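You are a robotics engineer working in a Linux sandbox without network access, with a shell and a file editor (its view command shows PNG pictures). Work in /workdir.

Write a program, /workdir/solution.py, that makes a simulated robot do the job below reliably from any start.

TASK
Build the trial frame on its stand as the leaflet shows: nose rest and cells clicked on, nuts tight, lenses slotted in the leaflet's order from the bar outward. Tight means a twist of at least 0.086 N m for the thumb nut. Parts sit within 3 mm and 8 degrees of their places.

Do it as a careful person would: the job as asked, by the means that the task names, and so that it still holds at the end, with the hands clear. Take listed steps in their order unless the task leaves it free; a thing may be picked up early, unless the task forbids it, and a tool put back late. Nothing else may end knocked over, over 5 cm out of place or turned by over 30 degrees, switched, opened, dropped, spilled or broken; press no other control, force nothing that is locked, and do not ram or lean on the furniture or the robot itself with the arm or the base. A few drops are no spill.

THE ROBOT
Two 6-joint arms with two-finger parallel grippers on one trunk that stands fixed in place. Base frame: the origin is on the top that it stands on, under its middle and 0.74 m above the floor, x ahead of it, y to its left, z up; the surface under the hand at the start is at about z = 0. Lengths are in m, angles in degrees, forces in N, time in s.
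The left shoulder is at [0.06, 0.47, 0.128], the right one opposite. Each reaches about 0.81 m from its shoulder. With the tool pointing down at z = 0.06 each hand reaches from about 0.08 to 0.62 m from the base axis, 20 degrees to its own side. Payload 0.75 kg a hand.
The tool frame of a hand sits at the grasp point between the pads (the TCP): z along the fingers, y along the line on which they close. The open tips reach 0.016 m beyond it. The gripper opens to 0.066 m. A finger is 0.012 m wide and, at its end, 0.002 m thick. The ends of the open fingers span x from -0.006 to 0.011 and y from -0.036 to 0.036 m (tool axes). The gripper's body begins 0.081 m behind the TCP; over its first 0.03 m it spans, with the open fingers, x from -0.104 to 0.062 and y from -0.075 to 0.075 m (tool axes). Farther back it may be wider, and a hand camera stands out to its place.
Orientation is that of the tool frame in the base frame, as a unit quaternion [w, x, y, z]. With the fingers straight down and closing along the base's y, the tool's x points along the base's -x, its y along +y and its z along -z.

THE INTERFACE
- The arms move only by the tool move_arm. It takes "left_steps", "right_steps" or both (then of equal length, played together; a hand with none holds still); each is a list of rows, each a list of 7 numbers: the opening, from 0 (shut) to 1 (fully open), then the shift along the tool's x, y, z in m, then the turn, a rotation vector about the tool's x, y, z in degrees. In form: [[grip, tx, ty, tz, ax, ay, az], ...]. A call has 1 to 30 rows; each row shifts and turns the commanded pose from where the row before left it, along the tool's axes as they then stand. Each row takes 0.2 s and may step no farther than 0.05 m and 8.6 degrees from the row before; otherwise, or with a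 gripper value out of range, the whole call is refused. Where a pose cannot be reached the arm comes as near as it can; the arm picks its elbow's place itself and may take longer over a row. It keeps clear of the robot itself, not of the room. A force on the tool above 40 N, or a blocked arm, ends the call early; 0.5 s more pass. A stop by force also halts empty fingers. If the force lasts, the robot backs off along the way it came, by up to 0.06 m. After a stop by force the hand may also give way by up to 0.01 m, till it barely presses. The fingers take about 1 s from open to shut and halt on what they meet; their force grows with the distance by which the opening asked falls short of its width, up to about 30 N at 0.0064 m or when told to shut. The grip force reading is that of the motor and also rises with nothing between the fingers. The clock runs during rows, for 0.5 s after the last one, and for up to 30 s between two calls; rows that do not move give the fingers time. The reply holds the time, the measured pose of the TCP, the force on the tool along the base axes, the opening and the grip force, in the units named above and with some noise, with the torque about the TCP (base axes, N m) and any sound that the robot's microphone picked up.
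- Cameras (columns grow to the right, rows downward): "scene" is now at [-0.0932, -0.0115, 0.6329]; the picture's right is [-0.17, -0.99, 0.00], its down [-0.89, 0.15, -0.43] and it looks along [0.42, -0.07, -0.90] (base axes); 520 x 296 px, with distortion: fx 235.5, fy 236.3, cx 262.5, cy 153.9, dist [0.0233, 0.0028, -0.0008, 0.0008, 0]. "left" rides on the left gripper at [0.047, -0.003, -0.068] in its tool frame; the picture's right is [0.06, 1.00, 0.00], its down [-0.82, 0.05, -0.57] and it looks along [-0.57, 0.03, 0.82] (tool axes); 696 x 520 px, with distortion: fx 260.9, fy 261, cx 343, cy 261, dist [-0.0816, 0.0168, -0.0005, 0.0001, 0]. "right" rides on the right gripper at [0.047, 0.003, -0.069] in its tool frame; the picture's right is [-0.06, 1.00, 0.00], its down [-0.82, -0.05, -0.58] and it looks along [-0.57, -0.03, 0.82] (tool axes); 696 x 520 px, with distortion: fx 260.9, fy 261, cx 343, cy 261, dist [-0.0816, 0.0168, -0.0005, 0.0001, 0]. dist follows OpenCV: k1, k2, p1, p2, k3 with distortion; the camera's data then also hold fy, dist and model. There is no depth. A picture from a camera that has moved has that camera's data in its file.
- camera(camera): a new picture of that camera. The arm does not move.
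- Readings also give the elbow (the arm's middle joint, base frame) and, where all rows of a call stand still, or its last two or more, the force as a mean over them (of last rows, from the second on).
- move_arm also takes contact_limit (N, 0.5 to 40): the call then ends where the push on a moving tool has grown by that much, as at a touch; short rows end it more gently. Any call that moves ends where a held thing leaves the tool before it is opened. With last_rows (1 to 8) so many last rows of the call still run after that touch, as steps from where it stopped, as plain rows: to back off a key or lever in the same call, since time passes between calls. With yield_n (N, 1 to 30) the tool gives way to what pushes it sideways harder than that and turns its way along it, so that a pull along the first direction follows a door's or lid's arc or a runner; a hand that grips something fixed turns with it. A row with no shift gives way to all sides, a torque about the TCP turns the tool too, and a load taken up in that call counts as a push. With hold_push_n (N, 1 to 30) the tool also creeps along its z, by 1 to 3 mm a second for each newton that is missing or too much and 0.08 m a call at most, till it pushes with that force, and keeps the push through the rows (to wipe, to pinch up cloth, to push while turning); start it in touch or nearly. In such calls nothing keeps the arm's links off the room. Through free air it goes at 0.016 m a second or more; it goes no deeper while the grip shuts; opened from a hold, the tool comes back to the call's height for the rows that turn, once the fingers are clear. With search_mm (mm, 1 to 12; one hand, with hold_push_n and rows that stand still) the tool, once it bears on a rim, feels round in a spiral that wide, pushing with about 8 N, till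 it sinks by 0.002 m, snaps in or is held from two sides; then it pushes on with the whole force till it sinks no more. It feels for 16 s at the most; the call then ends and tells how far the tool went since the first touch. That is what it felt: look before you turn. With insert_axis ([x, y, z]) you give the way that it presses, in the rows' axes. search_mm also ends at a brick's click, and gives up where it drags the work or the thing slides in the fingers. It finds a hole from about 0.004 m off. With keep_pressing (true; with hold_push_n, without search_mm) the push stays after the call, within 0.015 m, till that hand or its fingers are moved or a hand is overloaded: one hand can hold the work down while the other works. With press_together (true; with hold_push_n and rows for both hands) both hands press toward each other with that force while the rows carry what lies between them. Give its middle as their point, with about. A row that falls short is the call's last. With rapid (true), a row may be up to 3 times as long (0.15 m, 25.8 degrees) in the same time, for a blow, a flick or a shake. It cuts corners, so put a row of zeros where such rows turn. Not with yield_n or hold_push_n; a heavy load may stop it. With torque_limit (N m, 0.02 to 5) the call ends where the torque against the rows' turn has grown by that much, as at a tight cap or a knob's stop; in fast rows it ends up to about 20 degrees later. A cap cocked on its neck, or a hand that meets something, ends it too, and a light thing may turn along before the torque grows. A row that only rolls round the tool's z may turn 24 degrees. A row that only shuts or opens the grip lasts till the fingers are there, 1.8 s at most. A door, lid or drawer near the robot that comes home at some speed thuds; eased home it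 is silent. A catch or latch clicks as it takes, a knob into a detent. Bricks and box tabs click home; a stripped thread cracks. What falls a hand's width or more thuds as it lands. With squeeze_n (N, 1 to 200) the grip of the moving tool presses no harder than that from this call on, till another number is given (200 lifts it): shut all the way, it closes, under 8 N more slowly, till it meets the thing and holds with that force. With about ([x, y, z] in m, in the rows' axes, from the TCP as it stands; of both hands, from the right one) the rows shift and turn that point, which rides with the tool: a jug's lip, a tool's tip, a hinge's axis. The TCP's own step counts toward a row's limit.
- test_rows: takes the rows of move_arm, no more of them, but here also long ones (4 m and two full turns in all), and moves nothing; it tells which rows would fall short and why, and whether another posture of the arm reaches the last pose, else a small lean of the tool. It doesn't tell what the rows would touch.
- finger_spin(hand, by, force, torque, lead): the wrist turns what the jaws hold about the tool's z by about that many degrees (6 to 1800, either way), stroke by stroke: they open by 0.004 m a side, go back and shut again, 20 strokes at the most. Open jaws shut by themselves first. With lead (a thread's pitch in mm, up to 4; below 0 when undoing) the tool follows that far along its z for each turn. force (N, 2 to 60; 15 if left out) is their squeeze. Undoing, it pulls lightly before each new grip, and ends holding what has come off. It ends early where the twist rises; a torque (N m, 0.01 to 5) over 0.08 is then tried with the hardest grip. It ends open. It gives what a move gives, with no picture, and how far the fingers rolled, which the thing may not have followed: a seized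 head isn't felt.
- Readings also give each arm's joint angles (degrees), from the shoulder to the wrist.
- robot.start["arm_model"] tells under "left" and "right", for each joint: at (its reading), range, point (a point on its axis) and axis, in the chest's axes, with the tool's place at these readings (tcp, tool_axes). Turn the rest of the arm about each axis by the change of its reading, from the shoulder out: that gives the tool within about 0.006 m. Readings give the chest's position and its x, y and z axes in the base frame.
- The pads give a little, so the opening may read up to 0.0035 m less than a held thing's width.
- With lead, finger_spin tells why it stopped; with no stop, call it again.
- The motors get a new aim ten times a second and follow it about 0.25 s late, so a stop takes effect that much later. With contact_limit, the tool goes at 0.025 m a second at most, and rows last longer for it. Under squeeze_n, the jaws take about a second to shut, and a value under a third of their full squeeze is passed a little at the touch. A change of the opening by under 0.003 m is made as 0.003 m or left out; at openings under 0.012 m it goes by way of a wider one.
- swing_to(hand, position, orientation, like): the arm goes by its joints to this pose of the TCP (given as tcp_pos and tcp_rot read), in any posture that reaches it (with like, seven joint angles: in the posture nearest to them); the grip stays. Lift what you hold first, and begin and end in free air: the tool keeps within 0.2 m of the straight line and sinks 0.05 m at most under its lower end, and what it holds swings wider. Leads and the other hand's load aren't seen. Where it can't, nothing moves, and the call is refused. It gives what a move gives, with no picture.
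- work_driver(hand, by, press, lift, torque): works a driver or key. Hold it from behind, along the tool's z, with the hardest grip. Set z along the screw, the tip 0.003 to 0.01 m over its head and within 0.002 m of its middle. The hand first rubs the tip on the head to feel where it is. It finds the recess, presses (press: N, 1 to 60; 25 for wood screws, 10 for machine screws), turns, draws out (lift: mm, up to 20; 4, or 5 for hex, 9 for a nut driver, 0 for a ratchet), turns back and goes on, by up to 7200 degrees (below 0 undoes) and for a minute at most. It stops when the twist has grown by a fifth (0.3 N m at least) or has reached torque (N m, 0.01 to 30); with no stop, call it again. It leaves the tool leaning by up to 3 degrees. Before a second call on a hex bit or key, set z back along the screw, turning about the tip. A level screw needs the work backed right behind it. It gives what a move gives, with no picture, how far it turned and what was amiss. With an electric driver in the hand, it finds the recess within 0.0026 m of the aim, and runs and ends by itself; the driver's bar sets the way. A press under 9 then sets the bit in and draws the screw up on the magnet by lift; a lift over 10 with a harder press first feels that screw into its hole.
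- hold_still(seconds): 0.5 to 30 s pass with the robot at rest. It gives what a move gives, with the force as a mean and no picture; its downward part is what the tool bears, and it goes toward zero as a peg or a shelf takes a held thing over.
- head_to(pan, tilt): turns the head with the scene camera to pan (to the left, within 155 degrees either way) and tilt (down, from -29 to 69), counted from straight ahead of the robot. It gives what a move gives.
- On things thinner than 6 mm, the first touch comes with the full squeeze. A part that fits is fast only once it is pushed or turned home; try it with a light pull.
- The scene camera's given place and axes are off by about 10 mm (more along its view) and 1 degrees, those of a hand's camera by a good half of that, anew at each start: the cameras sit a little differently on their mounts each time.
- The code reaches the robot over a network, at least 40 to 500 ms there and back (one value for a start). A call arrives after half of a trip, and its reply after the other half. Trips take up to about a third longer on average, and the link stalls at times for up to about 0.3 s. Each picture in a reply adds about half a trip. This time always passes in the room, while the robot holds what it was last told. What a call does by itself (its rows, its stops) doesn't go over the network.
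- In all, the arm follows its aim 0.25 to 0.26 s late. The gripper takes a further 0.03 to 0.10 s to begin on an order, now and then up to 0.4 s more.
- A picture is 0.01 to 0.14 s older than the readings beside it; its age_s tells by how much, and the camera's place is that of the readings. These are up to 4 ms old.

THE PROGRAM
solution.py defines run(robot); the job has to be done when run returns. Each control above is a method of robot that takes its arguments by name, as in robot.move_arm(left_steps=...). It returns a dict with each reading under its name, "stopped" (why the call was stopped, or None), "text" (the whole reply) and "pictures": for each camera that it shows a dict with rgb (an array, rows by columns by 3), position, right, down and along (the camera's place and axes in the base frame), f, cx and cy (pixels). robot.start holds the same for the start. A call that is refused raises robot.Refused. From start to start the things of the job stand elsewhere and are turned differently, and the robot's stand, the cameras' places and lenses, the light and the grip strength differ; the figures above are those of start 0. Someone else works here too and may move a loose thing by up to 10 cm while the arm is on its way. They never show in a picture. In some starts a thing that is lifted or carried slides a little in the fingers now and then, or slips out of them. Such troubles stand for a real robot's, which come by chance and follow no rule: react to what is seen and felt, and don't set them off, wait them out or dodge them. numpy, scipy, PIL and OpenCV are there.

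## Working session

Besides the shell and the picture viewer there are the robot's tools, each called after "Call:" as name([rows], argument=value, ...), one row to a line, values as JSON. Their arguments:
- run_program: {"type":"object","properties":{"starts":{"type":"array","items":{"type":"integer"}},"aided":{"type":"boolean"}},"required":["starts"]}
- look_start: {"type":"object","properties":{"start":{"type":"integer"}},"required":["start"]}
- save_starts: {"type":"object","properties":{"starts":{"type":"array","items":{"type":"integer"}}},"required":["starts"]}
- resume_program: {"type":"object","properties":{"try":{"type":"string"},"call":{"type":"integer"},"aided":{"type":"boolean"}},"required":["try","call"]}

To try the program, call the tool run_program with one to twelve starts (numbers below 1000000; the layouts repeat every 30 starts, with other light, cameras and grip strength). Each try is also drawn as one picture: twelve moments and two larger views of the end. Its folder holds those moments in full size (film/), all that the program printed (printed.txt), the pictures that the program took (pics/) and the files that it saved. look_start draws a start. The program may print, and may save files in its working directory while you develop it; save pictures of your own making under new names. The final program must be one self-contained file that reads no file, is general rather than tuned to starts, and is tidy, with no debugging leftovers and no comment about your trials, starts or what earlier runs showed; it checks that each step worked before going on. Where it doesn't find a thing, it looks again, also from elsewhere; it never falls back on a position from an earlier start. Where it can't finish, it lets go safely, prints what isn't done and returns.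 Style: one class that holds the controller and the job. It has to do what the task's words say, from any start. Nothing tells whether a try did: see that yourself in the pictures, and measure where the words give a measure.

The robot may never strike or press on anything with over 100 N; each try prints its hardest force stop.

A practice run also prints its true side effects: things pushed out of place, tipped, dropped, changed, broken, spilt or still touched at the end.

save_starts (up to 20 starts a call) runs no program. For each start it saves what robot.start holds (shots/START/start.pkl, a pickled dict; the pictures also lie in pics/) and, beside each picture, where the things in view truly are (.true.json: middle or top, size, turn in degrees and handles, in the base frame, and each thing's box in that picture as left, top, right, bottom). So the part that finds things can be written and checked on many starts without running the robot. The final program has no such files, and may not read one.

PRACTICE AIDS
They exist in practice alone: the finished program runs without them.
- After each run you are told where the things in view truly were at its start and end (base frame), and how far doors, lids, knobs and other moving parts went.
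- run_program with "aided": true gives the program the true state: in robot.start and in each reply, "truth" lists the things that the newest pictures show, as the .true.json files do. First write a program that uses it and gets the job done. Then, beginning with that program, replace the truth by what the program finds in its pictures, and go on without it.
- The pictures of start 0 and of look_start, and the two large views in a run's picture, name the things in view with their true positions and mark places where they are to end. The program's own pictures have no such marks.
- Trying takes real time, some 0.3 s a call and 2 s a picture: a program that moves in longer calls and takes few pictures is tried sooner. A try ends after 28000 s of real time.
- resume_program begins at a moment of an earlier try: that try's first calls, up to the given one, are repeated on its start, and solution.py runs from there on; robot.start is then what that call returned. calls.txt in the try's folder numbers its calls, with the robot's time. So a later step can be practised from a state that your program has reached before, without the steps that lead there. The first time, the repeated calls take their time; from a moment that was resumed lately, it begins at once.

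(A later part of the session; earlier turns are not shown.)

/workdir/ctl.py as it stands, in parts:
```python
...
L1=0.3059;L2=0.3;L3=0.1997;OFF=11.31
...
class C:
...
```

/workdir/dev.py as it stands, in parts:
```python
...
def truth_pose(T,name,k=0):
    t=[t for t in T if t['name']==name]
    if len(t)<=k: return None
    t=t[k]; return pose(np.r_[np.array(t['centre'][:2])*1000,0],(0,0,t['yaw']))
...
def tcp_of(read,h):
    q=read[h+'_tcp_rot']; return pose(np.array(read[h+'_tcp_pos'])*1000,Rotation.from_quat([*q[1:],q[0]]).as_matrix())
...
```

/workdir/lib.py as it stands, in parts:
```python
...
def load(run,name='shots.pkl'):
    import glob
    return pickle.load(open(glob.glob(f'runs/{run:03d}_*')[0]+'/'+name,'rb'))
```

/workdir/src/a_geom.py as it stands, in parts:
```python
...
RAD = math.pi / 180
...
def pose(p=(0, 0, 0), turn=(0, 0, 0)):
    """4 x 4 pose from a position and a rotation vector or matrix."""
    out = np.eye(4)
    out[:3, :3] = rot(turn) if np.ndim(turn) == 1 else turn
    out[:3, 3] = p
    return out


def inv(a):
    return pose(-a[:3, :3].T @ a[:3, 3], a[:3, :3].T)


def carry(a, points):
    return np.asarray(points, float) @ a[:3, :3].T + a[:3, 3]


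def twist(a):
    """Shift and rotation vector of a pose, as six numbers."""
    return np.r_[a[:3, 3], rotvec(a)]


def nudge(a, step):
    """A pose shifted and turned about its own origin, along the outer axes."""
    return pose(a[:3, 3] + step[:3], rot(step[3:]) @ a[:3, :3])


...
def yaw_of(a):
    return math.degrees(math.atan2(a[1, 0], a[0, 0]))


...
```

View /workdir/my/a.png

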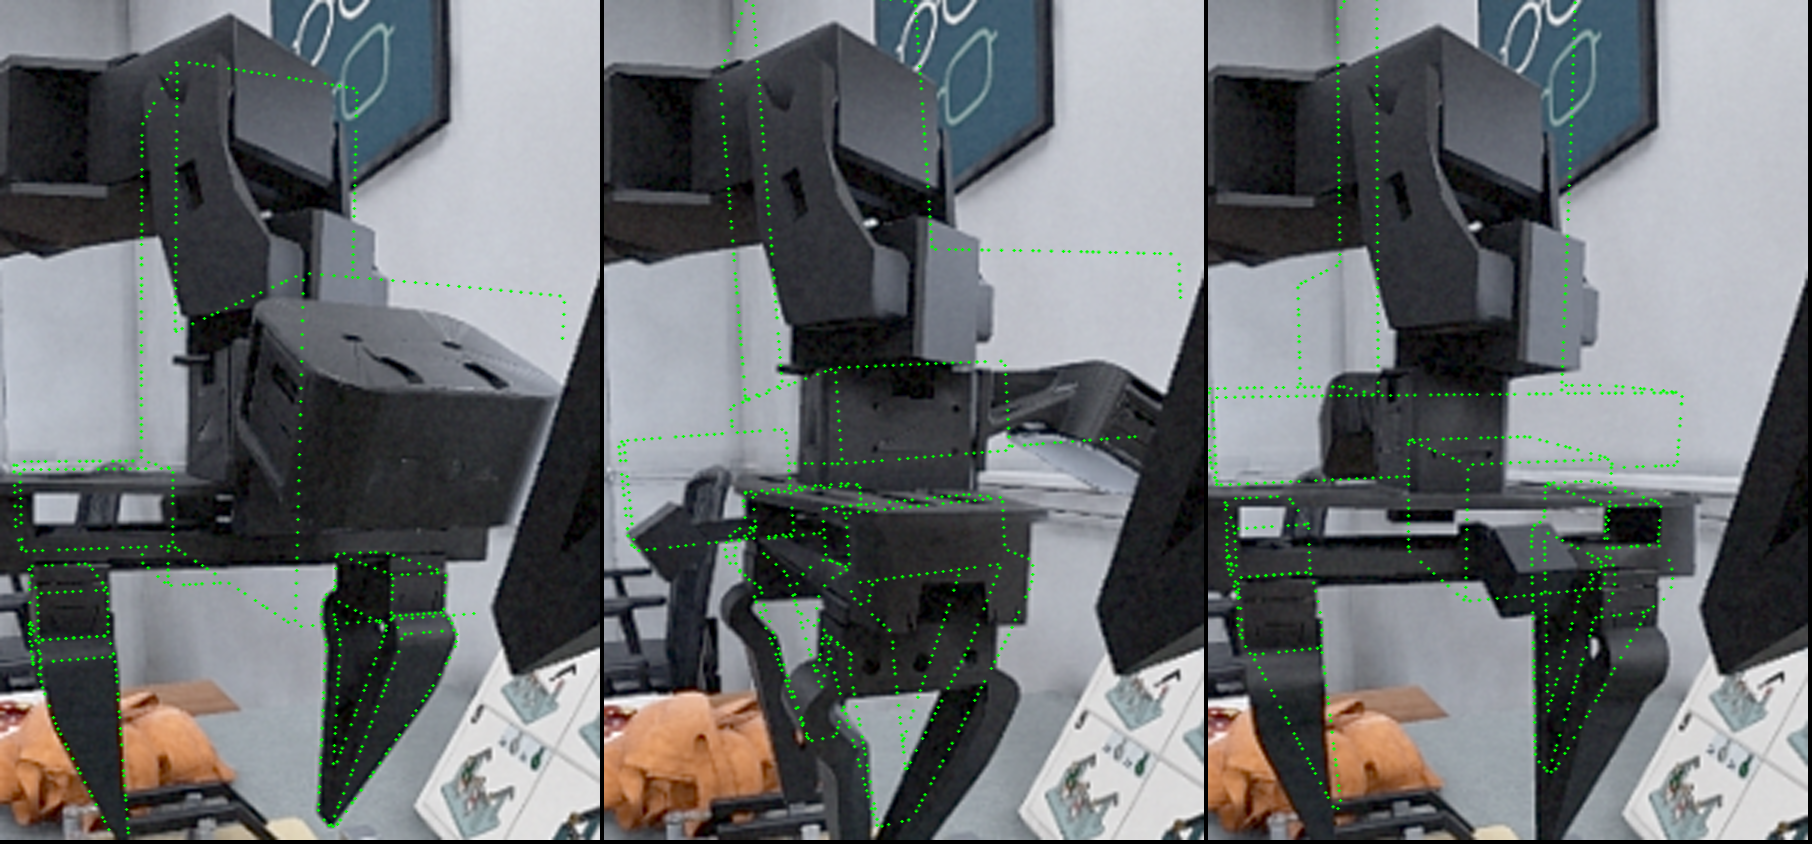

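```bash
cd /workdir
cat > t8.py <<'E'
from calib import *
d=pickle.load(open('shots/76/start.pkl','rb')); print(d['arm_model']['left']); print(d['arm_model']['right']['joints'] if 'joints' in d['arm_model']['right'] else ''); print([k for k in d])
E
python t8.py
```

```text
{'at': [50.93, 12.04, 0.0, 76.24, 0.16, 92.51, 50.94], 'range': [[-175.0, 175.0], [-104.0, 70.0], [0.0, 0.0], [2.0, 178.0], [-175.0, 175.0], [-105.0, 126.0], [-175.0, 175.0]], 'point': [[0.06, 0.47, -0.048], [0.06, 0.47, 0.0], [0.06, 0.47, 0.0], [0.1361, 0.3762, 0.281], [0.2621, 0.221, 0.287], [0.3251, 0.1434, 0.2901], [0.324, 0.1443, 0.1853]], 'axis': [[0.0, 0.0, -1.0], [0.7764, 0.6302, 0.0], [0.0, 0.0, 0.0], [0.7764, 0.6302, 0.0], [-0.6299, 0.7761, -0.0301], [0.7765, 0.6302, -0.0028], [0.0108, -0.0089, 0.9999]], 'slides': [False, False, False, False, False, False, False], 'tcp': [0.323, 0.1452, 0.0903], 'tool_axes': [[-1.0, -0.0008, 0.01], [-0.0008, 1.0, 0.0089], [-0.01, 0.0089, -0.9999]]}

['stopped', 'text', 'time', 'left_tcp_pos', 'left_tcp_rot', 'left_ft_force', 'left_torque', 'left_opening', 'left_grip_force', 'left_joint angles', 'left_elbow', 'right_tcp_pos', 'right_tcp_rot', 'right_ft_force', 'right_torque', 'right_opening', 'right_grip_force', 'right_joint angles', 'right_elbow', 'chest position', 'chest axes', 'head pan, tilt', 'pictures', 'arm_model']
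```

```bash
cd /workdir && cat > t8.py <<'E'
from calib import *
S7,S9=load(7),load(9); M=pickle.load(open('my/mounts.pkl','rb'))
def chain(h,q,g=(305.85,11.23,300,199.7,0,0)):
    sg=1 if h=='left' else -1
    A=pose((60,470*sg,128),(0,0,-sg*q[0])); B=A@pose(turn=(0,q[1],0)); C=B@pose(rot((0,g[1],0))@(0,0,g[0]),(0,q[2],0))
    D=C@pose((0,0,g[2]),(0,0,-sg*q[3])); E=D@pose(turn=(0,q[4],0)); F=E@pose(turn=(0,0,-sg*q[5]))
    return [A,B,C,D,E,F],F@pose((g[4],g[5],g[3]))
Q=lambda r,h:np.delete(r[h+'_joint angles'],2)
data=[(p['cam'],Q(p['read'],p['cam']),tcp_of(p['read'],p['cam'])) for p in S7+S9]
f=lambda g:np.concatenate([gap(T,chain(h,q,g)[1])*(1,1,1,5,5,5) for h,q,T in data])
r=least_squares(f,(305.85,11.23,300,199.7,0,0)); print(r.x,r.fun.reshape(-1,6).std(0),r.fun.reshape(-1,6).mean(0))
F=pickle.load(open('my/pb.pkl','rb'))[1]|pickle.load(open('my/lb.pkl','rb'))[1]
for run,S,h in((7,S7,'left'),(9,S9,'right')):
    D=[(k[1],Q(S[k[1]]['read'],h),tcp_of(S[k[1]]['read'],h),F[k]@inv(M[run,h])) for k in F if isinstance(k,tuple) and k[0]==run and (run==9 or k[1]<31)]
    def toq(T,q0): return least_squares(lambda q:gap(T,chain(h,q)[1]),q0).x
    for i,q,Tr,Tt in D:
        qr=toq(Tr,q); print(i,q.round(0),gap(Tt,Tr).round(1),(toq(Tt,q)-qr).round(2))
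    pickle.dump(D,open(f'my/kin{run}.pkl','wb'))
E
python t8.py
```

```text
[305.94  11.25 299.87 199.82  -0.09  -0.02] [0.2  0.24 0.26 0.39 0.31 0.39] [ 0.02  0.03  0.    0.03 -0.02 -0.05]
1 [ 44.   5. 109.   0.  65.   0.] [-0.7  7.   0.6  1.   2.7 -0.1] [-1.34  0.66 -0.98  1.16  3.01 -1.92]
2 [ 41.   6. 108.   0.  66. -53.] [ 0.3  7.8  1.5  0.9  2.6 -0.1] [-1.52  0.6  -1.08  1.09  3.06 -2.03]
3 [  41.    9.  104.    0.   67. -103.] [ 0.8  7.   1.   0.9  2.6 -0.1] [-1.38  0.78 -1.27  1.01  3.03 -1.83]
4 [  42.   12.  100.    0.   68. -152.] [ 0.7  6.7  1.2  1.   2.5 -0.2] [-1.25  0.78 -1.33  0.96  3.09 -1.75]
5 [  51.    7.  108.    0.   66. -152.] [ 0.3  7.9  0.5  1.3  2.3 -0.1] [-1.32  0.48 -0.68  0.92  2.71 -1.76]
6 [  49.    4.  112.    0.   65. -104.] [1.  8.3 0.8 1.3 2.2 0.2] [-1.46  0.46 -0.7   0.78  2.69 -1.53]
7 [ 50.   1. 116.   0.  64. -54.] [0.4 8.6 0.9 1.5 2.4 0.2] [-1.51  0.48 -0.74  0.86  2.96 -1.65]
8 [ 53.  -0. 118.   0.  63.  -1.] [0.3 8.6 0.8 1.6 2.5 0.3] [-1.6   0.5  -0.7   1.05  2.99 -1.8 ]
9 [ 56.  -0. 117.  -0.  63.  52.] [0.8 8.4 0.6 1.8 2.2 0.3] [-1.44  0.53 -0.73  0.84  2.98 -1.46]
10 [ 56.   3. 113.  -0.  64. 103.] [0.7 8.1 0.7 1.7 2.3 0.2] [-1.42  0.5  -0.75  1.05  2.96 -1.72]
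11 [ 55.   5. 109.  -0.  65. 152.] [1.2 7.9 0.4 1.6 2.2 0.2] [-1.36  0.59 -0.82  0.89  2.87 -1.53]
12 [ 46.  12. 100.   0.  68. 151.] [1.7 6.8 0.9 1.  2.7 0.1] [-1.46  0.92 -1.47  1.26  3.2  -1.85]
13 [ 47.  11. 103.  -0.  67. 104.] [ 0.2  7.3  0.9  1.1  2.6 -0.2] [-1.32  0.62 -1.01  1.13  3.   -1.97]
14 [ 47.   8. 107.   0.  65.  53.] [-0.1  7.7  0.8  1.3  2.5 -0. ] [-1.32  0.61 -0.93  0.98  3.02 -1.75]
15 [ 65.  -3. 124. -29.  53.  84.] [ 4.  12.1 -1.2  2.7  1.1  1.1] [-1.46  0.29 -0.3   0.77  2.47 -1.99]
16 [ 48. -13. 135.  -0.  33.  -0.] [ 0.7  9.6 -3.8  1.4  2.2  0.2] [-2.08  0.31 -0.22  2.29  2.45 -3.37]
17 [ 30.  -4. 126.  30.  52. -85.] [ 0.3  3.8  2.1 -0.3  2.5 -0.9] [-1.63  0.94 -1.31  0.89  3.52 -1.61]
18 [ 58.  18.  97. -18.  88. -36.] [2.  8.1 3.4 2.3 2.1 0.8] [-1.18  0.74 -1.12  0.31  3.06 -1.57]
19 [48. 23. 88.  0. 98. -1.] [1.3 6.3 5.4 1.2 2.7 0.2] [-1.14  0.76 -1.34  0.51  3.32 -1.27]
20 [40. 22. 92. 15. 93. 28.] [ 1.4  5.4  5.7  0.2  2.9 -0.2] [-1.25  0.83 -1.41  0.85  3.39 -1.19]
21 [ 36.  -6. 128.   0.  58.  42.] [-1.7  7.4  0.5  0.5  2.6  0.2] [-1.77  0.46 -0.55  1.14  2.51 -2.1 ]
22 [ 33.  -7. 130.   0.  58. -10.] [-1.1  6.   0.7  0.5  2.8  0. ] [-1.73  0.8  -0.98  1.21  2.77 -2.32]
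23 [ 31.  -7. 129.   0.  58. -63.] [-0.2  5.6  1.8  0.5  2.7 -0.1] [-1.6   0.89 -1.33  0.96  3.04 -2.14]
24 [  31.   -4.  126.    1.   58. -113.] [-0.4  5.7  0.9  0.5  2.7  0. ] [-1.53  0.91 -1.21  0.98  2.87 -1.94]
25 [  25.    6.  113.    1.   61. -114.] [0.4 4.8 0.9 0.  2.8 0.2] [-1.37  1.18 -1.75  1.21  3.2  -1.66]
26 [ 25.   5. 115.   1.  60. -64.] [-1.1  5.2  1.1  0.3  2.8  0.4] [-1.23  0.95 -1.43  0.95  3.18 -1.28]
27 [ 27.   4. 117.   0.  60. -11.] [-1.3  4.9  1.3  0.3  2.9  0.2] [-1.27  0.95 -1.45  1.11  3.25 -1.58]
28 [ 29.   4. 117.   0.  60.  41.] [ 7.7  9.9  3.1 -0.7  6.4 -2.7] [-3.98  3.46 -4.97  3.41  7.23 -8.14]
29 [ 30.   5. 114.   0.  60.  92.] [-3.8  3.2  2.8  0.3  1.3 -1.1] [-0.39 -0.32 -0.18  0.46  1.8  -1.71]
30 [ 29.   7. 112.   0.  61. 141.] [0.4 4.7 0.9 0.2 2.9 0.2] [-1.34  1.16 -1.74  1.3   3.25 -1.69]
0 [45.  6. 93.  0. 82. 45.] [-4.3  6.7  1.5  3.8 -1.4  2.7] [ 0.27 -2.11  2.49  1.75 -4.08 -2.78]
1 [ 46.  26.  78.   0.  75. 130.] [-2.6  7.5  1.7  3.7 -1.3  2.2] [ 0.14 -1.77  2.66  1.8  -4.44 -2.56]
2 [46. 27. 80.  0. 74. 82.] [-3.8  6.8  1.8  3.7 -1.4  2.4] [ 0.23 -2.07  3.11  1.72 -4.67 -2.78]
3 [46. 26. 82.  0. 73. 41.] [-4.   6.6  2.1  3.7 -1.5  2.4] [ 0.27 -2.1   3.07  1.63 -4.58 -2.71]
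4 [ 45.  26.  83.   0.  73. -10.] [-3.4  5.6  1.9  3.6 -1.4  2.3] [ 0.1  -2.11  3.09  1.73 -4.51 -2.84]
5 [ 44.  26.  82.   0.  74. -61.] [-2.7  5.5  1.8  3.5 -1.5  2.3] [ 0.07 -2.04  3.02  1.63 -4.49 -2.83]
6 [  44.   26.   79.    0.   75. -111.] [-2.7  5.7  1.8  3.5 -1.6  2.4] [ 0.07 -2.05  3.08  1.66 -4.56 -2.82]
7 [  38.   22.   89.    0.   71. -112.] [-1.4  4.7  1.7  3.3 -2.   2. ] [-0.05 -2.    2.85  1.61 -4.4  -2.77]
8 [ 38.  20.  92.   0.  70. -51.] [-2.3  4.7  2.1  3.3 -2.   1.8] [ 0.01 -2.14  2.94  1.61 -4.39 -2.53]
9 [40. 19. 92.  0. 69. 40.] [-3.   5.5  1.9  3.5 -1.8  2.1] [ 0.1  -2.12  2.92  1.75 -4.42 -2.74]
10 [ 40.  20.  89.   0.  71. 121.] [-2.3  6.6  1.9  3.5 -1.8  2.1] [ 0.12 -1.87  2.58  1.74 -4.26 -2.67]
11 [ 29.  16. 101.  28.  59.  96.] [ 2.3  0.7  4.8  2.7 -3.7  0. ] [-0.35 -2.11  2.86  2.39 -4.34 -3.67]
12 [33. 32. 72. 14. 96. 33.] [-1.5  5.  -0.8  4.4 -2.2  1.3] [-0.17 -2.32  3.65  1.82 -4.87 -3.48]
13 [ 33.  14. 100.   1.  67.  40.] [-2.2  3.9  1.6  3.3 -2.5  2.1] [-0.11 -2.32  3.11  1.75 -4.58 -3.06]
14 [ 31.  14. 100.   1.  67. -31.] [-1.5  3.8  1.9  3.  -2.3  2.1] [-0.13 -2.03  2.62  1.62 -3.99 -3.03]
15 [  31.   14.   98.    1.   68. -121.] [-0.7  3.4  1.8  3.2 -2.2  2.3] [-0.38 -1.98  2.63  1.96 -4.06 -3.52]
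16 [  49.   12.  101.    0.   68. -142.] [-4.3  7.   1.8  3.8 -1.3  2.3] [ 0.38 -1.91  2.4   1.69 -4.2  -2.63]
17 [ 49.  10. 104.   0.  67. -93.] [-4.3  6.3  1.8  3.6 -1.3  2. ] [ 0.38 -1.89  2.31  1.56 -3.94 -2.29]
18 [ 49.   8. 107.   0.  66. -42.] [-4.7  6.1  1.9  3.6 -1.2  2. ] [ 0.36 -1.93  2.26  1.7  -3.79 -2.39]
19 [ 52.   7. 108.   0.  66.  10.] [-5.9  6.3  1.8  3.6 -0.9  2.1] [ 0.5  -1.86  2.18  1.74 -3.62 -2.36]
20 [ 53.   7. 107.  -0.  66.  52.] [-6.1  7.3  1.9  3.7 -0.8  2.1] [ 0.57 -1.8   2.09  1.81 -3.72 -2.27]
22 [ 53.  10. 101.  -0.  68. 151.] [ -2.7 -12.    1.9   3.8  -0.7   2.2] [-1.8  -4.06  5.27  2.18 -4.53 -4.88]
24 [ 52. -11. 135.  -0.  27.   0.] [-4.8  2.6  7.4  2.7 -2.2  1.4] [ 0.68 -2.28  1.96  0.89 -3.17 -1.45]
25 [ 32.  -1. 123.  37.  52. -90.] [ 3.  -1.6  3.4  1.8 -3.8 -0.3] [-0.26 -2.06  2.22  1.64 -3.62 -3.12]
26 [53.  8. 89.  0. 83.  8.] [-6.2  7.3  2.4  3.7 -0.7  2.5] [ 0.46 -1.81  2.04  1.79 -3.54 -2.33]
27 [  58.   32.   65.    0.   83. -150.] [-5.6  8.2  1.8  4.  -0.6  2.6] [ 0.35 -2.03  3.19  1.74 -4.85 -2.6 ]
28 [  58.   32.   65.    0.   82. -101.] [-5.5  7.6  2.   3.8 -0.6  2.5] [ 0.35 -2.    3.09  1.64 -4.63 -2.46]
29 [ 58.  32.  67.   0.  81. -51.] [-5.8  7.5  1.7  3.8 -0.5  2.5] [ 0.38 -1.94  3.02  1.65 -4.51 -2.5 ]
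30 [58. 32. 68.  0. 81. -0.] [-6.1  7.9  1.9  3.7 -0.3  2.2] [ 0.38 -1.78  2.7   1.77 -4.2  -2.24]
31 [59. 32. 68.  0. 81. 50.] [-6.6  8.1  1.9  3.9 -0.4  2.5] [ 0.44 -1.96  3.02  1.75 -4.6  -2.39]
32 [ 59.  32.  66.  -0.  82. 100.] [-6.3  8.7  2.2  3.9 -0.3  2.5] [ 0.42 -1.83  2.75  1.81 -4.43 -2.39]
33 [ 59.  32.  65.   0.  82. 150.] [-5.8  8.7  2.7  4.  -0.4  2.4] [ 0.36 -1.89  2.8   1.82 -4.52 -2.4 ]
34 [ 67.  27.  77.  -0.  78. 150.] [-8.5  9.3  1.8  4.   0.3  2.5] [ 0.62 -1.49  2.1   1.86 -4.17 -2.41]
35 [68. 25. 79. -0. 77. 76.] [-8.8  8.6  1.4  3.8  0.3  2.5] [ 0.64 -1.47  2.12  1.83 -4.05 -2.4 ]
38 [  67.   25.   79.   -0.   77. -150.] [-7.4  8.7  2.   3.9  0.1  2.5] [ 0.55 -1.46  2.02  1.71 -4.07 -2.43]
```

```bash
cd /workdir && cat > t8.py <<'E'
from calib import *
def chain(h,q,k=np.zeros(24)):
    sg=1 if h=='left' else -1
    up=math.sin((q[1]+11.25)*RAD); fore=math.sin((q[1]+q[2])*RAD)
    q=q+k[:6]+np.array([0,k[6]*(up+0.6*fore),k[7]*fore,0,k[8]*math.sin((q[1]+q[2]+q[4])*RAD),0])
    A=nudge(pose((60,470*sg,128)),k[9:15])@pose(turn=(0,0,-sg*q[0])); B=A@pose(turn=(0,q[1],0)); C=B@pose(rot((0,11.25,0))@(0,0,305.94+k[15]),(0,q[2],0))
    D=C@pose((0,0,299.87+k[16]),(0,0,-sg*q[3])); E=D@pose(turn=(0,q[4],0)); F=E@pose(turn=(0,0,-sg*q[5]))
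    return F@pose((0,0,199.82))@pose(k[17:20],k[20:23])
for run,h in((7,'left'),(9,'right')):
    D=[d for d in pickle.load(open(f'my/kin{run}.pkl','rb')) if (run,d[0]) not in((7,28),(7,29),(9,22))]
    D=[(i,least_squares(lambda x:gap(Tr,chain(h,x))*(1,1,1,5,5,5),q).x,Tt) for i,q,Tr,Tt in D]
    e=1e-3
    for name,sig in dict(joints=[2]*6+[e]*3+[e]*6+[e]*2+[e]*7,sag=[2]*6+[1]*3+[e]*6+[e]*2+[e]*7,tool=[2]*6+[1]*3+[e]*6+[e]*2+[1,1,1,.3,.3,.3,e],base=[2]*6+[1]*3+[5,5,5,.5,.5,.5]+[e]*2+[1,1,1,.3,.3,.3,e],all=[2]*6+[1]*3+[5,5,5,.5,.5,.5]+[3]*2+[1,1,1,.3,.3,.3,e]).items():
        f=lambda k:np.r_[np.concatenate([gap(T,chain(h,q,k))/(.5,.5,.5,.15,.15,.15) for i,q,T in D]),k/sig]
        r=least_squares(f,np.zeros(24)); R=np.array([gap(T,chain(h,q,r.x)) for i,q,T in D]); print(run,name,R.std(0),np.abs(R).max(0)); print('    ',r.x.round(1))
E
python t8.py
```

```text
7 joints [0.93 1.35 0.64 0.21 0.19 0.18] [2.53 2.83 1.76 0.5  0.52 0.51]
     [-1.4  0.7 -1.   0.9  3.  -1.7 -0.  -0.   0.   0.   0.  -0.  -0.  -0.   0.   0.   0.   0.   0.  -0.  -0.   0.   0.   0. ]
7 sag [0.93 1.33 0.4  0.24 0.17 0.18] [2.48 2.73 0.88 0.63 0.45 0.51]
     [-1.4  1.  -1.1  0.9  3.  -1.7 -0.4  0.   0.1  0.   0.   0.  -0.  -0.   0.   0.   0.   0.   0.  -0.  -0.   0.   0.   0. ]
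7 tool [0.76 1.2  0.4  0.23 0.17 0.17] [2.37 2.24 0.86 0.58 0.45 0.45]
     [-1.3  1.2 -1.5  1.   2.8 -1.6 -0.5  0.6  0.1  0.   0.  -0.  -0.  -0.   0.   0.   0.   0.5  0.6 -0.9 -0.   0.   0.   0. ]
7 base [0.43 0.35 0.3  0.12 0.09 0.16] [1.07 1.29 0.71 0.28 0.23 0.26]
     [-0.2  0.7  0.9  1.3  2.5 -0.7  0.  -1.  -0.   8.1  3.3  0.1 -0.3 -0.6  0.   0.   0.   0.6 -0.  -1.3 -0.   0.1  0.   0. ]
7 all [0.4  0.34 0.28 0.12 0.08 0.15] [0.92 1.05 0.85 0.28 0.19 0.26]
     [-0.2  0.3  0.6  1.3  2.4 -0.7  0.3 -0.2  0.1  7.4  3.9  1.3 -0.3 -0.6  0.   1.3  3.1  0.5 -0.  -0.3 -0.   0.1  0.   0. ]
9 joints [1.12 1.81 1.48 0.14 0.11 0.13] [2.88 3.61 4.29 0.52 0.28 0.3 ]
     [ 0.2 -1.9  2.6  1.8 -4.2 -2.7  0.   0.  -0.  -0.  -0.   0.  -0.  -0.   0.   0.  -0.   0.  -0.  -0.  -0.   0.  -0.   0. ]
9 sag [1.12 1.83 0.42 0.2  0.15 0.13] [2.79 3.54 1.25 0.51 0.34 0.3 ]
     [ 0.2 -2.9  2.5  1.8 -4.2 -2.7  0.9  0.1  0.  -0.  -0.   0.  -0.  -0.   0.  -0.  -0.   0.  -0.  -0.  -0.   0.  -0.   0. ]
9 tool [0.97 1.69 0.48 0.18 0.15 0.15] [2.38 3.39 1.62 0.49 0.31 0.41]
     [ 0.3 -2.6  1.6  1.7 -4.5 -2.6  0.7  1.2 -0.1 -0.  -0.  -0.  -0.   0.   0.  -0.  -0.   0.7  0.  -1.9 -0.   0.1 -0.1  0. ]
9 base [0.28 0.29 0.23 0.1  0.11 0.12] [0.86 0.77 0.54 0.33 0.3  0.28]
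     [ -0.4   0.1   0.7   1.8  -3.7  -3.2  -0.   -0.7  -0.  -10.4  -4.3   1.7  -0.1   0.   -0.    0.    0.    0.6   0.1  -1.   -0.    0.1  -0.1   0. ]
9 all [0.23 0.21 0.22 0.09 0.11 0.12] [0.7  0.54 0.49 0.3  0.29 0.28]
     [ -0.4  -0.1   0.1   1.8  -3.7  -3.2  -0.1   0.2  -0.  -10.9  -5.1   0.9  -0.    0.   -0.    1.5   1.1   0.6   0.1  -0.3  -0.    0.1  -0.1   0. ]
```

```bash
cd /workdir
cat > t8.py <<'E'
from dev import *
import json
for s in range(30):
    T={}
    for f in glob.glob(f'shots/{s}/pics/*.true.json'):
        J=json.load(open(f)); J=J if isinstance(J,list) else J.get('things',J)
        for t in J: T[t['name'],tuple(t['centre'])]=t
    T=list(T.values()); st=truth_pose(T,'trial frame stand'); pb=truth_pose(T,'frame parts board'); lb=truth_pose(T,'trial lens board')
    studs=carry(st,[(-70,-30,0),(70,-30,0)]); d=[[round(np.hypot(p[0]-60,p[1]-470*sg)) for sg in(1,-1)] for p in studs]
    o=[]
    for t in T:
        if t['name'] in('lens cell','nose rest','side arm','thumb nut'):
            z=np.round(np.array(t['foot_top_z'])*1000).astype(int); p=carry(inv(pb),np.array(t['centre'])*1000).round().astype(int)
            if (t['name'],z[1]) in(('lens cell',74),('nose rest',66),('side arm',53)) and t['tilt']<4: continue
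            o.append(f"{t['name'].split()[-1][:2] if t['name']!='nose rest' else 'no'}{t['tilt']}@{p[0]},{p[1]}z{z[0]}-{z[1]}")
    print(s,'st',st[:2,3].round().astype(int),round(yaw_of(st)),d,'pb',pb[:2,3].round().astype(int),' '.join(sorted(o)))
E
python t8.py
```

```text
Traceback (most recent call last):
  File "/workdir/t8.py", line 13, in <module>
    z=np.round(np.array(t['foot_top_z'])*1000).astype(int); p=carry(inv(pb),np.array(t['centre'])*1000).round().astype(int)
                                                                    ~~~^^^^
  File "/workdir/src/a_geom.py", line 41, in inv
    return pose(-a[:3, :3].T @ a[:3, 3], a[:3, :3].T)
                 ~^^^^^^^^
TypeError: 'NoneType' object is not subscriptable
```

```bash
cd /workdir && ls shots/0 shots/0/pics; head -c 600 shots/0/pics/*left.true.json
```

```text
shots/0:
pics
start.pkl

shots/0/pics:
000_left.json
000_left.png
000_left.true.json
000_right.json
000_right.png
000_right.true.json
000_scene.json
000_scene.png
000_scene.true.json
{"time_s": 0.0, "things": [{"name": "trial frame stand", "centre": [0.295, 0.013, 0.041], "size": [0.184, 0.16, 0.082], "yaw": 15.0, "tilt": 0, "foot_top_z": [0.0, 0.082], "box": [87, -9, 326, 207]}, {"name": "bridge bar", "centre": [0.382, -0.227, 0.032], "size": [0.156, 0.01, 0.023], "yaw": -91.0, "tilt": 0, "foot_top_z": [0.02, 0.043], "box": [-11, 161, 95, 187]}, {"name": "side arm", "centre": [0.325, 0.34, 0.033], "size": [0.013, 0.14, 0.039], "yaw": -88.0, "tilt": 0, "foot_top_z": [0.014, 0.053], "box": [506, 83, 603, 225]}, {"name": "side arm", "centre": [0.326, 0.302, 0.033], "size": [
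```

```bash
cd /workdir && cat >> dev.py <<'E'
def start_truth(s):
    import json; T={}
    for f in glob.glob(f'/workdir/shots/{s}/pics/*.true.json'):
        for t in json.load(open(f))['things']: T[t['name'],tuple(t['centre'])]=t
    return list(T.values())
E
python - <<'E'
import re
s=open('/workdir/t8.py').read()
a=s.index("    T={}"); b=s.index("st=truth_pose")
s=s[:a]+"    T=start_truth(s); "+s[b:].replace("pb=truth_pose(T,'frame parts board');","pb=truth_pose(T,'frame parts board'); pb=pose((320,250,0),(0,0,-90)) if pb is None else pb;")
exec(s)
E
```

```text
0 st [295  13] 15 [[534, 470], [561, 565]] pb [320 250] ce90@75,-16z8-48 no105@82,-90z-6-29 nu0@-7,66z8-20 nu0@12,-80z8-20
1 st [244 -26] -12 [[522, 443], [593, 470]] pb [322 203] ce125@78,105z-21-57 no96@2,76z2-30 nu0@88,-70z8-20 nu90@29,-112z-3-18
2 st [344  17] 77 [[606, 508], [511, 640]] pb [320 250] no96@36,-95z1-31 nu0@-4,-3z8-20 nu0@2,54z8-20
3 st [345  17] 74 [[605, 506], [516, 640]] pb [320 250] ce115@92,60z-16-56 ce90@52,-20z8-48 no111@43,-127z-14-32 nu0@-1,-73z8-20 nu0@-14,24z8-20
4 st [237  22] -158 [[457, 593], [458, 504]] pb [322 253] ce90@11,5z8-48 ce90@19,70z8-48 no96@83,12z2-30 nu0@-35,-99z8-20 nu0@22,-69z8-20
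5 st [257  24] -172 [[484, 594], [444, 529]] pb [320 250] no105@36,-105z-6-29 nu0@7,-66z8-20 nu90@108,-44z-3-18
6 st [241 -77] 155 [[607, 468], [507, 468]] pb [326 155] ce90@9,80z8-48 no87@121,79z0-24 nu0@-4,18z8-20 nu0@71,79z8-20
7 st [309  14] -88 [[444, 594], [572, 469]] pb [320 250] ce90@60,-45z8-48 no105@36,-101z-6-29 nu0@-1,-33z8-20 nu0@113,34z0-12
8 st [236  29] 174 [[487, 578], [418, 547]] pb [320 250] ce90@91,60z8-48 no96@50,-96z2-30 nu0@-4,-17z8-20 nu0@-8,17z8-20
9 st [229 -33] -174 [[522, 529], [490, 469]] pb [320 250] ce119@131,101z-18-56 ce90@53,68z8-48 no84@137,-86z0-27 nu0@137,29z8-20 nu0@73,-61z8-20
10 st [266 -31] 85 [[618, 433], [497, 561]] pb [320 250] no96@91,-43z2-30 nu0@119,-84z8-20 nu0@43,16z8-20
11 st [328  13] -90 [[454, 602], [578, 477]] pb [320 250] ce115@86,55z-16-56 no91@9,-84z3-25 nu0@111,0z0-12 nu0@13,92z8-20
12 st [309  13] -10 [[506, 497], [589, 541]] pb [320 250] ar112@-76,158z-2-25 ce90@67,-26z8-48 no96@-3,77z2-30 nu0@-3,-99z8-20 nu90@109,36z-3-18
13 st [298  31] 171 [[523, 606], [435, 569]] pb [320 250] ce90@-5,93z8-48 no85@-2,-101z0-27 nu0@84,67z8-20 nu180@-47,-116z0-12
14 st [307  17] -86 [[440, 594], [570, 471]] pb [322 253] ce125@102,16z-21-57 ce90@3,60z8-48 no96@49,-75z2-30 nu0@-14,-3z8-20 nu90@112,-56z-3-18
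15 st [294   3] 3 [[527, 470], [580, 541]] pb [320 250] ce125@113,67z-21-57 ce90@1,72z8-48 no84@90,-65z0-27 nu0@-2,-41z8-20 nu0@24,6z8-20
16 st [291  31] 91 [[572, 505], [451, 628]] pb [336 261] nu0@-10,34z8-20 nu0@-8,-38z8-20
17 st [238  28] -105 [[403, 597], [519, 457]] pb [320 250] ce90@128,74z0-40 ce90@19,35z8-48 no96@74,-22z2-30 nu0@-1,-73z8-20 nu0@-28,97z8-20
18 st [298  69] -92 [[391, 645], [513, 513]] pb [320 250] ce115@-46,87z-16-56 ce90@26,-13z8-48 no105@42,-88z-6-29 nu0@-35,-93z8-20 nu0@-60,-35z8-20
19 st [335  25] 5 [[524, 504], [583, 585]] pb [306 259] ar6@-79,15z7-60 ce90@53,91z8-48 no96@-2,7z2-30 nu0@122,4z0-12 nu90@111,-56z-3-18
20 st [337   6] -92 [[465, 601], [586, 475]] pb [322 253] ar9@-16,-92z-20-40 ce115@-31,89z-16-56 ce90@50,48z8-48 no96@121,-17z-6-22 nu0@-49,-98z8-20 nu90@110,-70z-3-18
21 st [286 -41] -94 [[483, 540], [609, 409]] pb [320 250] ar90@-36,-148z0-21 no96@51,3z2-30 nu0@60,-47z8-20 nu0@99,-75z8-20
22 st [309   8] -90 [[449, 590], [575, 463]] pb [300 255] ce115@88,17z-16-56 ce90@4,91z8-48 nu0@2,-35z8-20 nu0@37,0z8-20
23 st [272  -6] 4 [[531, 453], [576, 523]] pb [320 250] ce115@92,70z-16-56 ce125@125,-20z-21-56 no96@-4,18z2-30 nu0@-11,-88z8-20 nu0@119,-67z0-12
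24 st [313  22] -29 [[475, 530], [590, 526]] pb [320 250] ar9@-42,85z-20-40 nu0@-14,-37z8-20 nu0@-53,-81z8-20
25 st [276 -73] -22 [[562, 419], [655, 436]] pb [322 153] ce90@10,85z8-48 no96@62,-47z2-30 nu0@-41,-98z8-20 nu0@8,-95z8-20
26 st [310  -5] -2 [[533, 473], [599, 537]] pb [320 250] ce115@86,66z-16-56 no84@105,-95z-1-28 nu0@-12,92z8-20 nu0@-9,43z8-20
27 st [338  12] -176 [[546, 622], [479, 547]] pb [320 250] ce90@-5,81z8-48 ce90@94,4z8-48 nu0@117,77z0-12 nu0@9,-43z8-20
28 st [326  17] -168 [[525, 624], [478, 537]] pb [322 253] ar9@-9,93z-20-40 ce125@106,83z-21-57 nu0@112,-17z0-12 nu90@53,-111z-3-18
29 st [256 -23] 174 [[542, 541], [474, 501]] pb [320 250] no96@78,-57z2-30 nu0@159,73z0-12 nu0@28,94z8-20
```

```bash
cd /workdir
cat > src/d_arms.py <<'E'
# ---------------------------------------------------------------------------
# The arms: six joints each, and the errors by which they differ from their readings.
# ---------------------------------------------------------------------------

SIDE = {'left': 1, 'right': -1}
UPPER, BEND, FORE, TOOL = 305.94, 11.25, 299.87, 199.82
LOWEST = np.array([-172, -100, 16, -150, 12, -172])
HIGHEST = np.array([172, 68, 172, 150, 123, 172])
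# Spread of: joint offsets, sag of shoulder and elbow, the base's pose, link lengths, the tool's pose.
ERROR_SPREAD = np.array([1, 1.5, 1.5, 2.5, 2.5, 2.5, 0.5, 0.5, 9, 9, 5, 0.5, 0.5, 0.5, 1.5, 1.5,
                         0.7, 0.7, 0.7, 0.2, 0.2, 0.2])
EXACT = np.zeros(len(ERROR_SPREAD))


def turn_y(angle, p=(0, 0, 0)):
    c, s = math.cos(angle * RAD), math.sin(angle * RAD)
    return np.array([[c, 0, s, p[0]], [0, 1, 0, p[1]], [-s, 0, c, p[2]], [0, 0, 0, 1]])


def turn_z(angle, p=(0, 0, 0)):
    c, s = math.cos(angle * RAD), math.sin(angle * RAD)
    return np.array([[c, -s, 0, p[0]], [s, c, 0, p[1]], [0, 0, 1, p[2]], [0, 0, 0, 1]])


def leverage(q):
    """How gravity loads the shoulder and the elbow."""
    fore = math.sin((q[1] + q[2]) * RAD)
    return np.array([math.sin((q[1] + BEND) * RAD) + 0.6 * fore, fore]) - (1.0, 0.9)


def arm_base(hand, errors):
    return pose(errors[8:11] + (60, 470 * SIDE[hand], 128), errors[11:14])


def links(hand, q, errors=EXACT):
    """Frames of the six joints and of the tool."""
    q = q + errors[:6]
    q[1:3] += errors[6:8] * leverage(q)
    side, frames = -SIDE[hand], [arm_base(hand, errors)]
    for step in (turn_z(side * q[0]), turn_y(q[1] + BEND), turn_y(q[2] - BEND, (0, 0, UPPER + errors[14])),
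                 turn_z(side * q[3], (0, 0, FORE + errors[15])), turn_y(q[4]), turn_z(side * q[5]),
                 pose(errors[16:19] + (0, 0, TOOL), errors[19:22])):
        frames.append(frames[-1] @ step)
    return frames[1:]


def joints_for(hand, tool, errors=EXACT):
    """Joint readings that put the tool there; out of reach, the elbow comes out straight."""
    flange = inv(arm_base(hand, errors)) @ tool @ inv(pose(errors[16:19] + (0, 0, TOOL), errors[19:22]))
    x, y, z = flange[:3, 3]
    upper, fore = UPPER + errors[14], FORE + errors[15]
    elbow = math.acos(min(1, max(-1, (x * x + y * y + z * z - upper ** 2 - fore ** 2) / (2 * upper * fore))))
    lift = math.atan2(math.hypot(x, y), z) - math.atan2(fore * math.sin(elbow), upper + fore * math.cos(elbow))
    heading = math.atan2(y, x)
    w = (turn_z(heading / RAD) @ turn_y((lift + elbow) / RAD)).T @ flange
    side = -SIDE[hand]
    q = np.array([side * heading, lift, elbow, side * math.atan2(w[1, 2], w[0, 2]),
                  math.acos(min(1, max(-1, w[2, 2]))), side * math.atan2(w[2, 1], -w[2, 0])]) / RAD
    q[1:3] += (-BEND, BEND)
    q[1:3] -= errors[6:8] * leverage(q)
    return q - errors[:6]


def slack(q):
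    """How far the joints are from their nearest limit."""
    return min((q - LOWEST).min(), (HIGHEST - q).min())


def adjoint(a):
    """Carries a small motion (shift, turn) from the frame a into the frame that a is given in."""
    out = np.zeros((6, 6))
    out[:3, :3] = out[3:, 3:] = a[:3, :3]
    out[:3, 3:] = np.cross(a[:3, 3], a[:3, :3].T).T * RAD
    return out


def error_jacobian(hand, q, errors):
    """The tool's motion, in the room's frame, for each of the arm's errors."""
    frames = links(hand, q, errors)
    moves = [adjoint(f) for f in frames]
    axes = np.array([m[:, 4] if k in (1, 2, 4) else -SIDE[hand] * m[:, 5] for k, m in enumerate(moves[:6])]).T
    return np.c_[axes, axes[:, 1:3] * leverage(q), adjoint(pose(frames[0][:3, 3])),
                 moves[1][:, 2], moves[2][:, 2], moves[6]]


def tool_reading(reply, hand):
    w, x, y, z = reply[hand + '_tcp_rot']
    return pose(np.array(reply[hand + '_tcp_pos']) * 1000, Rotation.from_quat((x, y, z, w)).as_matrix())
E
cat > exp2.py <<'E'
import pickle
def run(robot):
    rng=np.random.default_rng(1); log=[]; H=('left','right')
    rd=lambda r,h:joints_for(h,tool_reading(r,h))
    def quat(T): x,y,z,w=Rotation.from_matrix(T[:3,:3]).as_quat(); return [w,x,y,z]
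    cmd={}
    def note(tag,r): log.append((tag,{h:cmd[h].copy() for h in cmd},{k:v for k,v in r.items() if k not in('pictures','arm_model')}))
    for h in H:
        cmd[h]=np.array([30.,10,80,0,90,30]); T=links(h,cmd[h])[-1]
        r=robot.swing_to(hand=h,position=(T[:3,3]/1000).tolist(),orientation=quat(T)); note('swing',r)
    print(r['text']); print({k:v for k,v in r.items() if 'right' in k})
    def rows(h,q,n,g=1):
        P=[links(h,cmd[h]+(q-cmd[h])*i/n)[-1] for i in range(n+1)]; cmd[h]=q
        return [[g,*(twist(inv(a)@b)*(.001,.001,.001,1,1,1)).tolist()] for a,b in zip(P,P[1:])]
    def move(Q,tag,n=None,**kw):
        n=n or max(1,int(np.ceil(max(np.abs(Q[h]-cmd[h]).max() for h in Q)/2.5)))
        r=robot.move_arm(**{h+'_steps':rows(h,Q[h],n) for h in Q},**kw); note(tag,r); return r
    for i in range(22):
        Q={}
        for h in H:
            while True:
                q=rng.uniform((10,-15,45,-40,40,-10),(45,45,120,40,110,60)); F=links(h,q); p=F[-1][:3,3]
                if 150<p[2]<330 and p[0]<380 and p[1]*SIDE[h]>110 and F[-1][2,2]<-0.6 and F[3][2,3]>200: break
            Q[h]=q
        move(Q,'big')
        if i%4==0: note('hold',robot.hold_still(seconds=1)); note('hold',robot.hold_still(seconds=4))
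        for s in (2,0.7): move({h:cmd[h]+rng.normal(size=6)*s for h in H},'small',2)
    h='right'; down=lambda z:joints_for(h,pose((110,-200,z),turn_z(-80)[:3,:3]@np.diag([-1.,1,-1])))
    move({h:down(200)},'over',30); move({h:down(120)},'over'); move({h:down(45)},'over')
    for z in(35,28,22,16,10,4,-2,-10): move({h:down(z)},f'press {z}',2)
    move({h:down(45)},'up'); r=move({h:down(-20)},'limit',8,contact_limit=5); print(r['text'])
    r=robot.move_arm(right_steps=[[1,0,0,0,0,0,0]]*2); note('zero',r)
    r=robot.move_arm(right_steps=[[1,0,0,-0.02,0,0,0]]*2); note('lift40',r)
    r=robot.move_arm(right_steps=[[1,0,0,0.005,0,0,0]]*20); note('overload',r); print(r['text'])
    r=robot.move_arm(right_steps=[[1,0,0,0,0,0,0]]*2); note('zero',r)
    r=robot.move_arm(right_steps=[[1,0,0,-0.02,0,0,0]]*3); note('lift60',r)
    pickle.dump(log,open('log.pkl','wb'))
E
python - <<'E'
from dev import *
rng=np.random.default_rng(0)
for h in SIDE:
    k=rng.normal(size=22)*ERROR_SPREAD; q=np.array([30.,10,80,20,70,30]); T=links(h,q,k)[-1]; print(joints_for(h,T,k)-q)
    J=error_jacobian(h,q,k); N=np.array([twist(links(h,q,k+e*1e-4)[-1]@inv(T))*1e4 for e in np.eye(22)]).T; print(np.abs(J-N).max(0))
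d=pickle.load(open('shots/3/start.pkl','rb')); print([(joints_for(h,tool_reading(d,h)),d[h+'_joint angles']) for h in SIDE])
E
cat src/a_geom.py src/d_arms.py exp2.py > solution.py
```

```text
[ 0.  0.  0.  0. -0. -0.]
[0.   0.03 0.   0.   0.   0.   0.01 0.   0.   0.   0.   0.08 0.01 0.08 0.   0.   0.   0.01 0.   0.02 0.02 0.01]
[-0.  0.  0.  0.  0. -0.]
[0.   0.01 0.   0.   0.   0.   0.03 0.   0.   0.   0.   0.   0.02 0.01 0.   0.   0.01 0.   0.   0.02 0.02 0.02]
[(array([ 51.48,  16.15,  62.88,   0.  , 101.71,  51.48]), [51.5, 16.2, 0.0, 62.8, 0.0, 101.8, 51.5]), (array([51.13, 12.63, 75.18,  0.07, 92.83, 51.01]), [51.1, 12.7, 0.0, 75.2, 0.0, 92.9, 51.0])]
```

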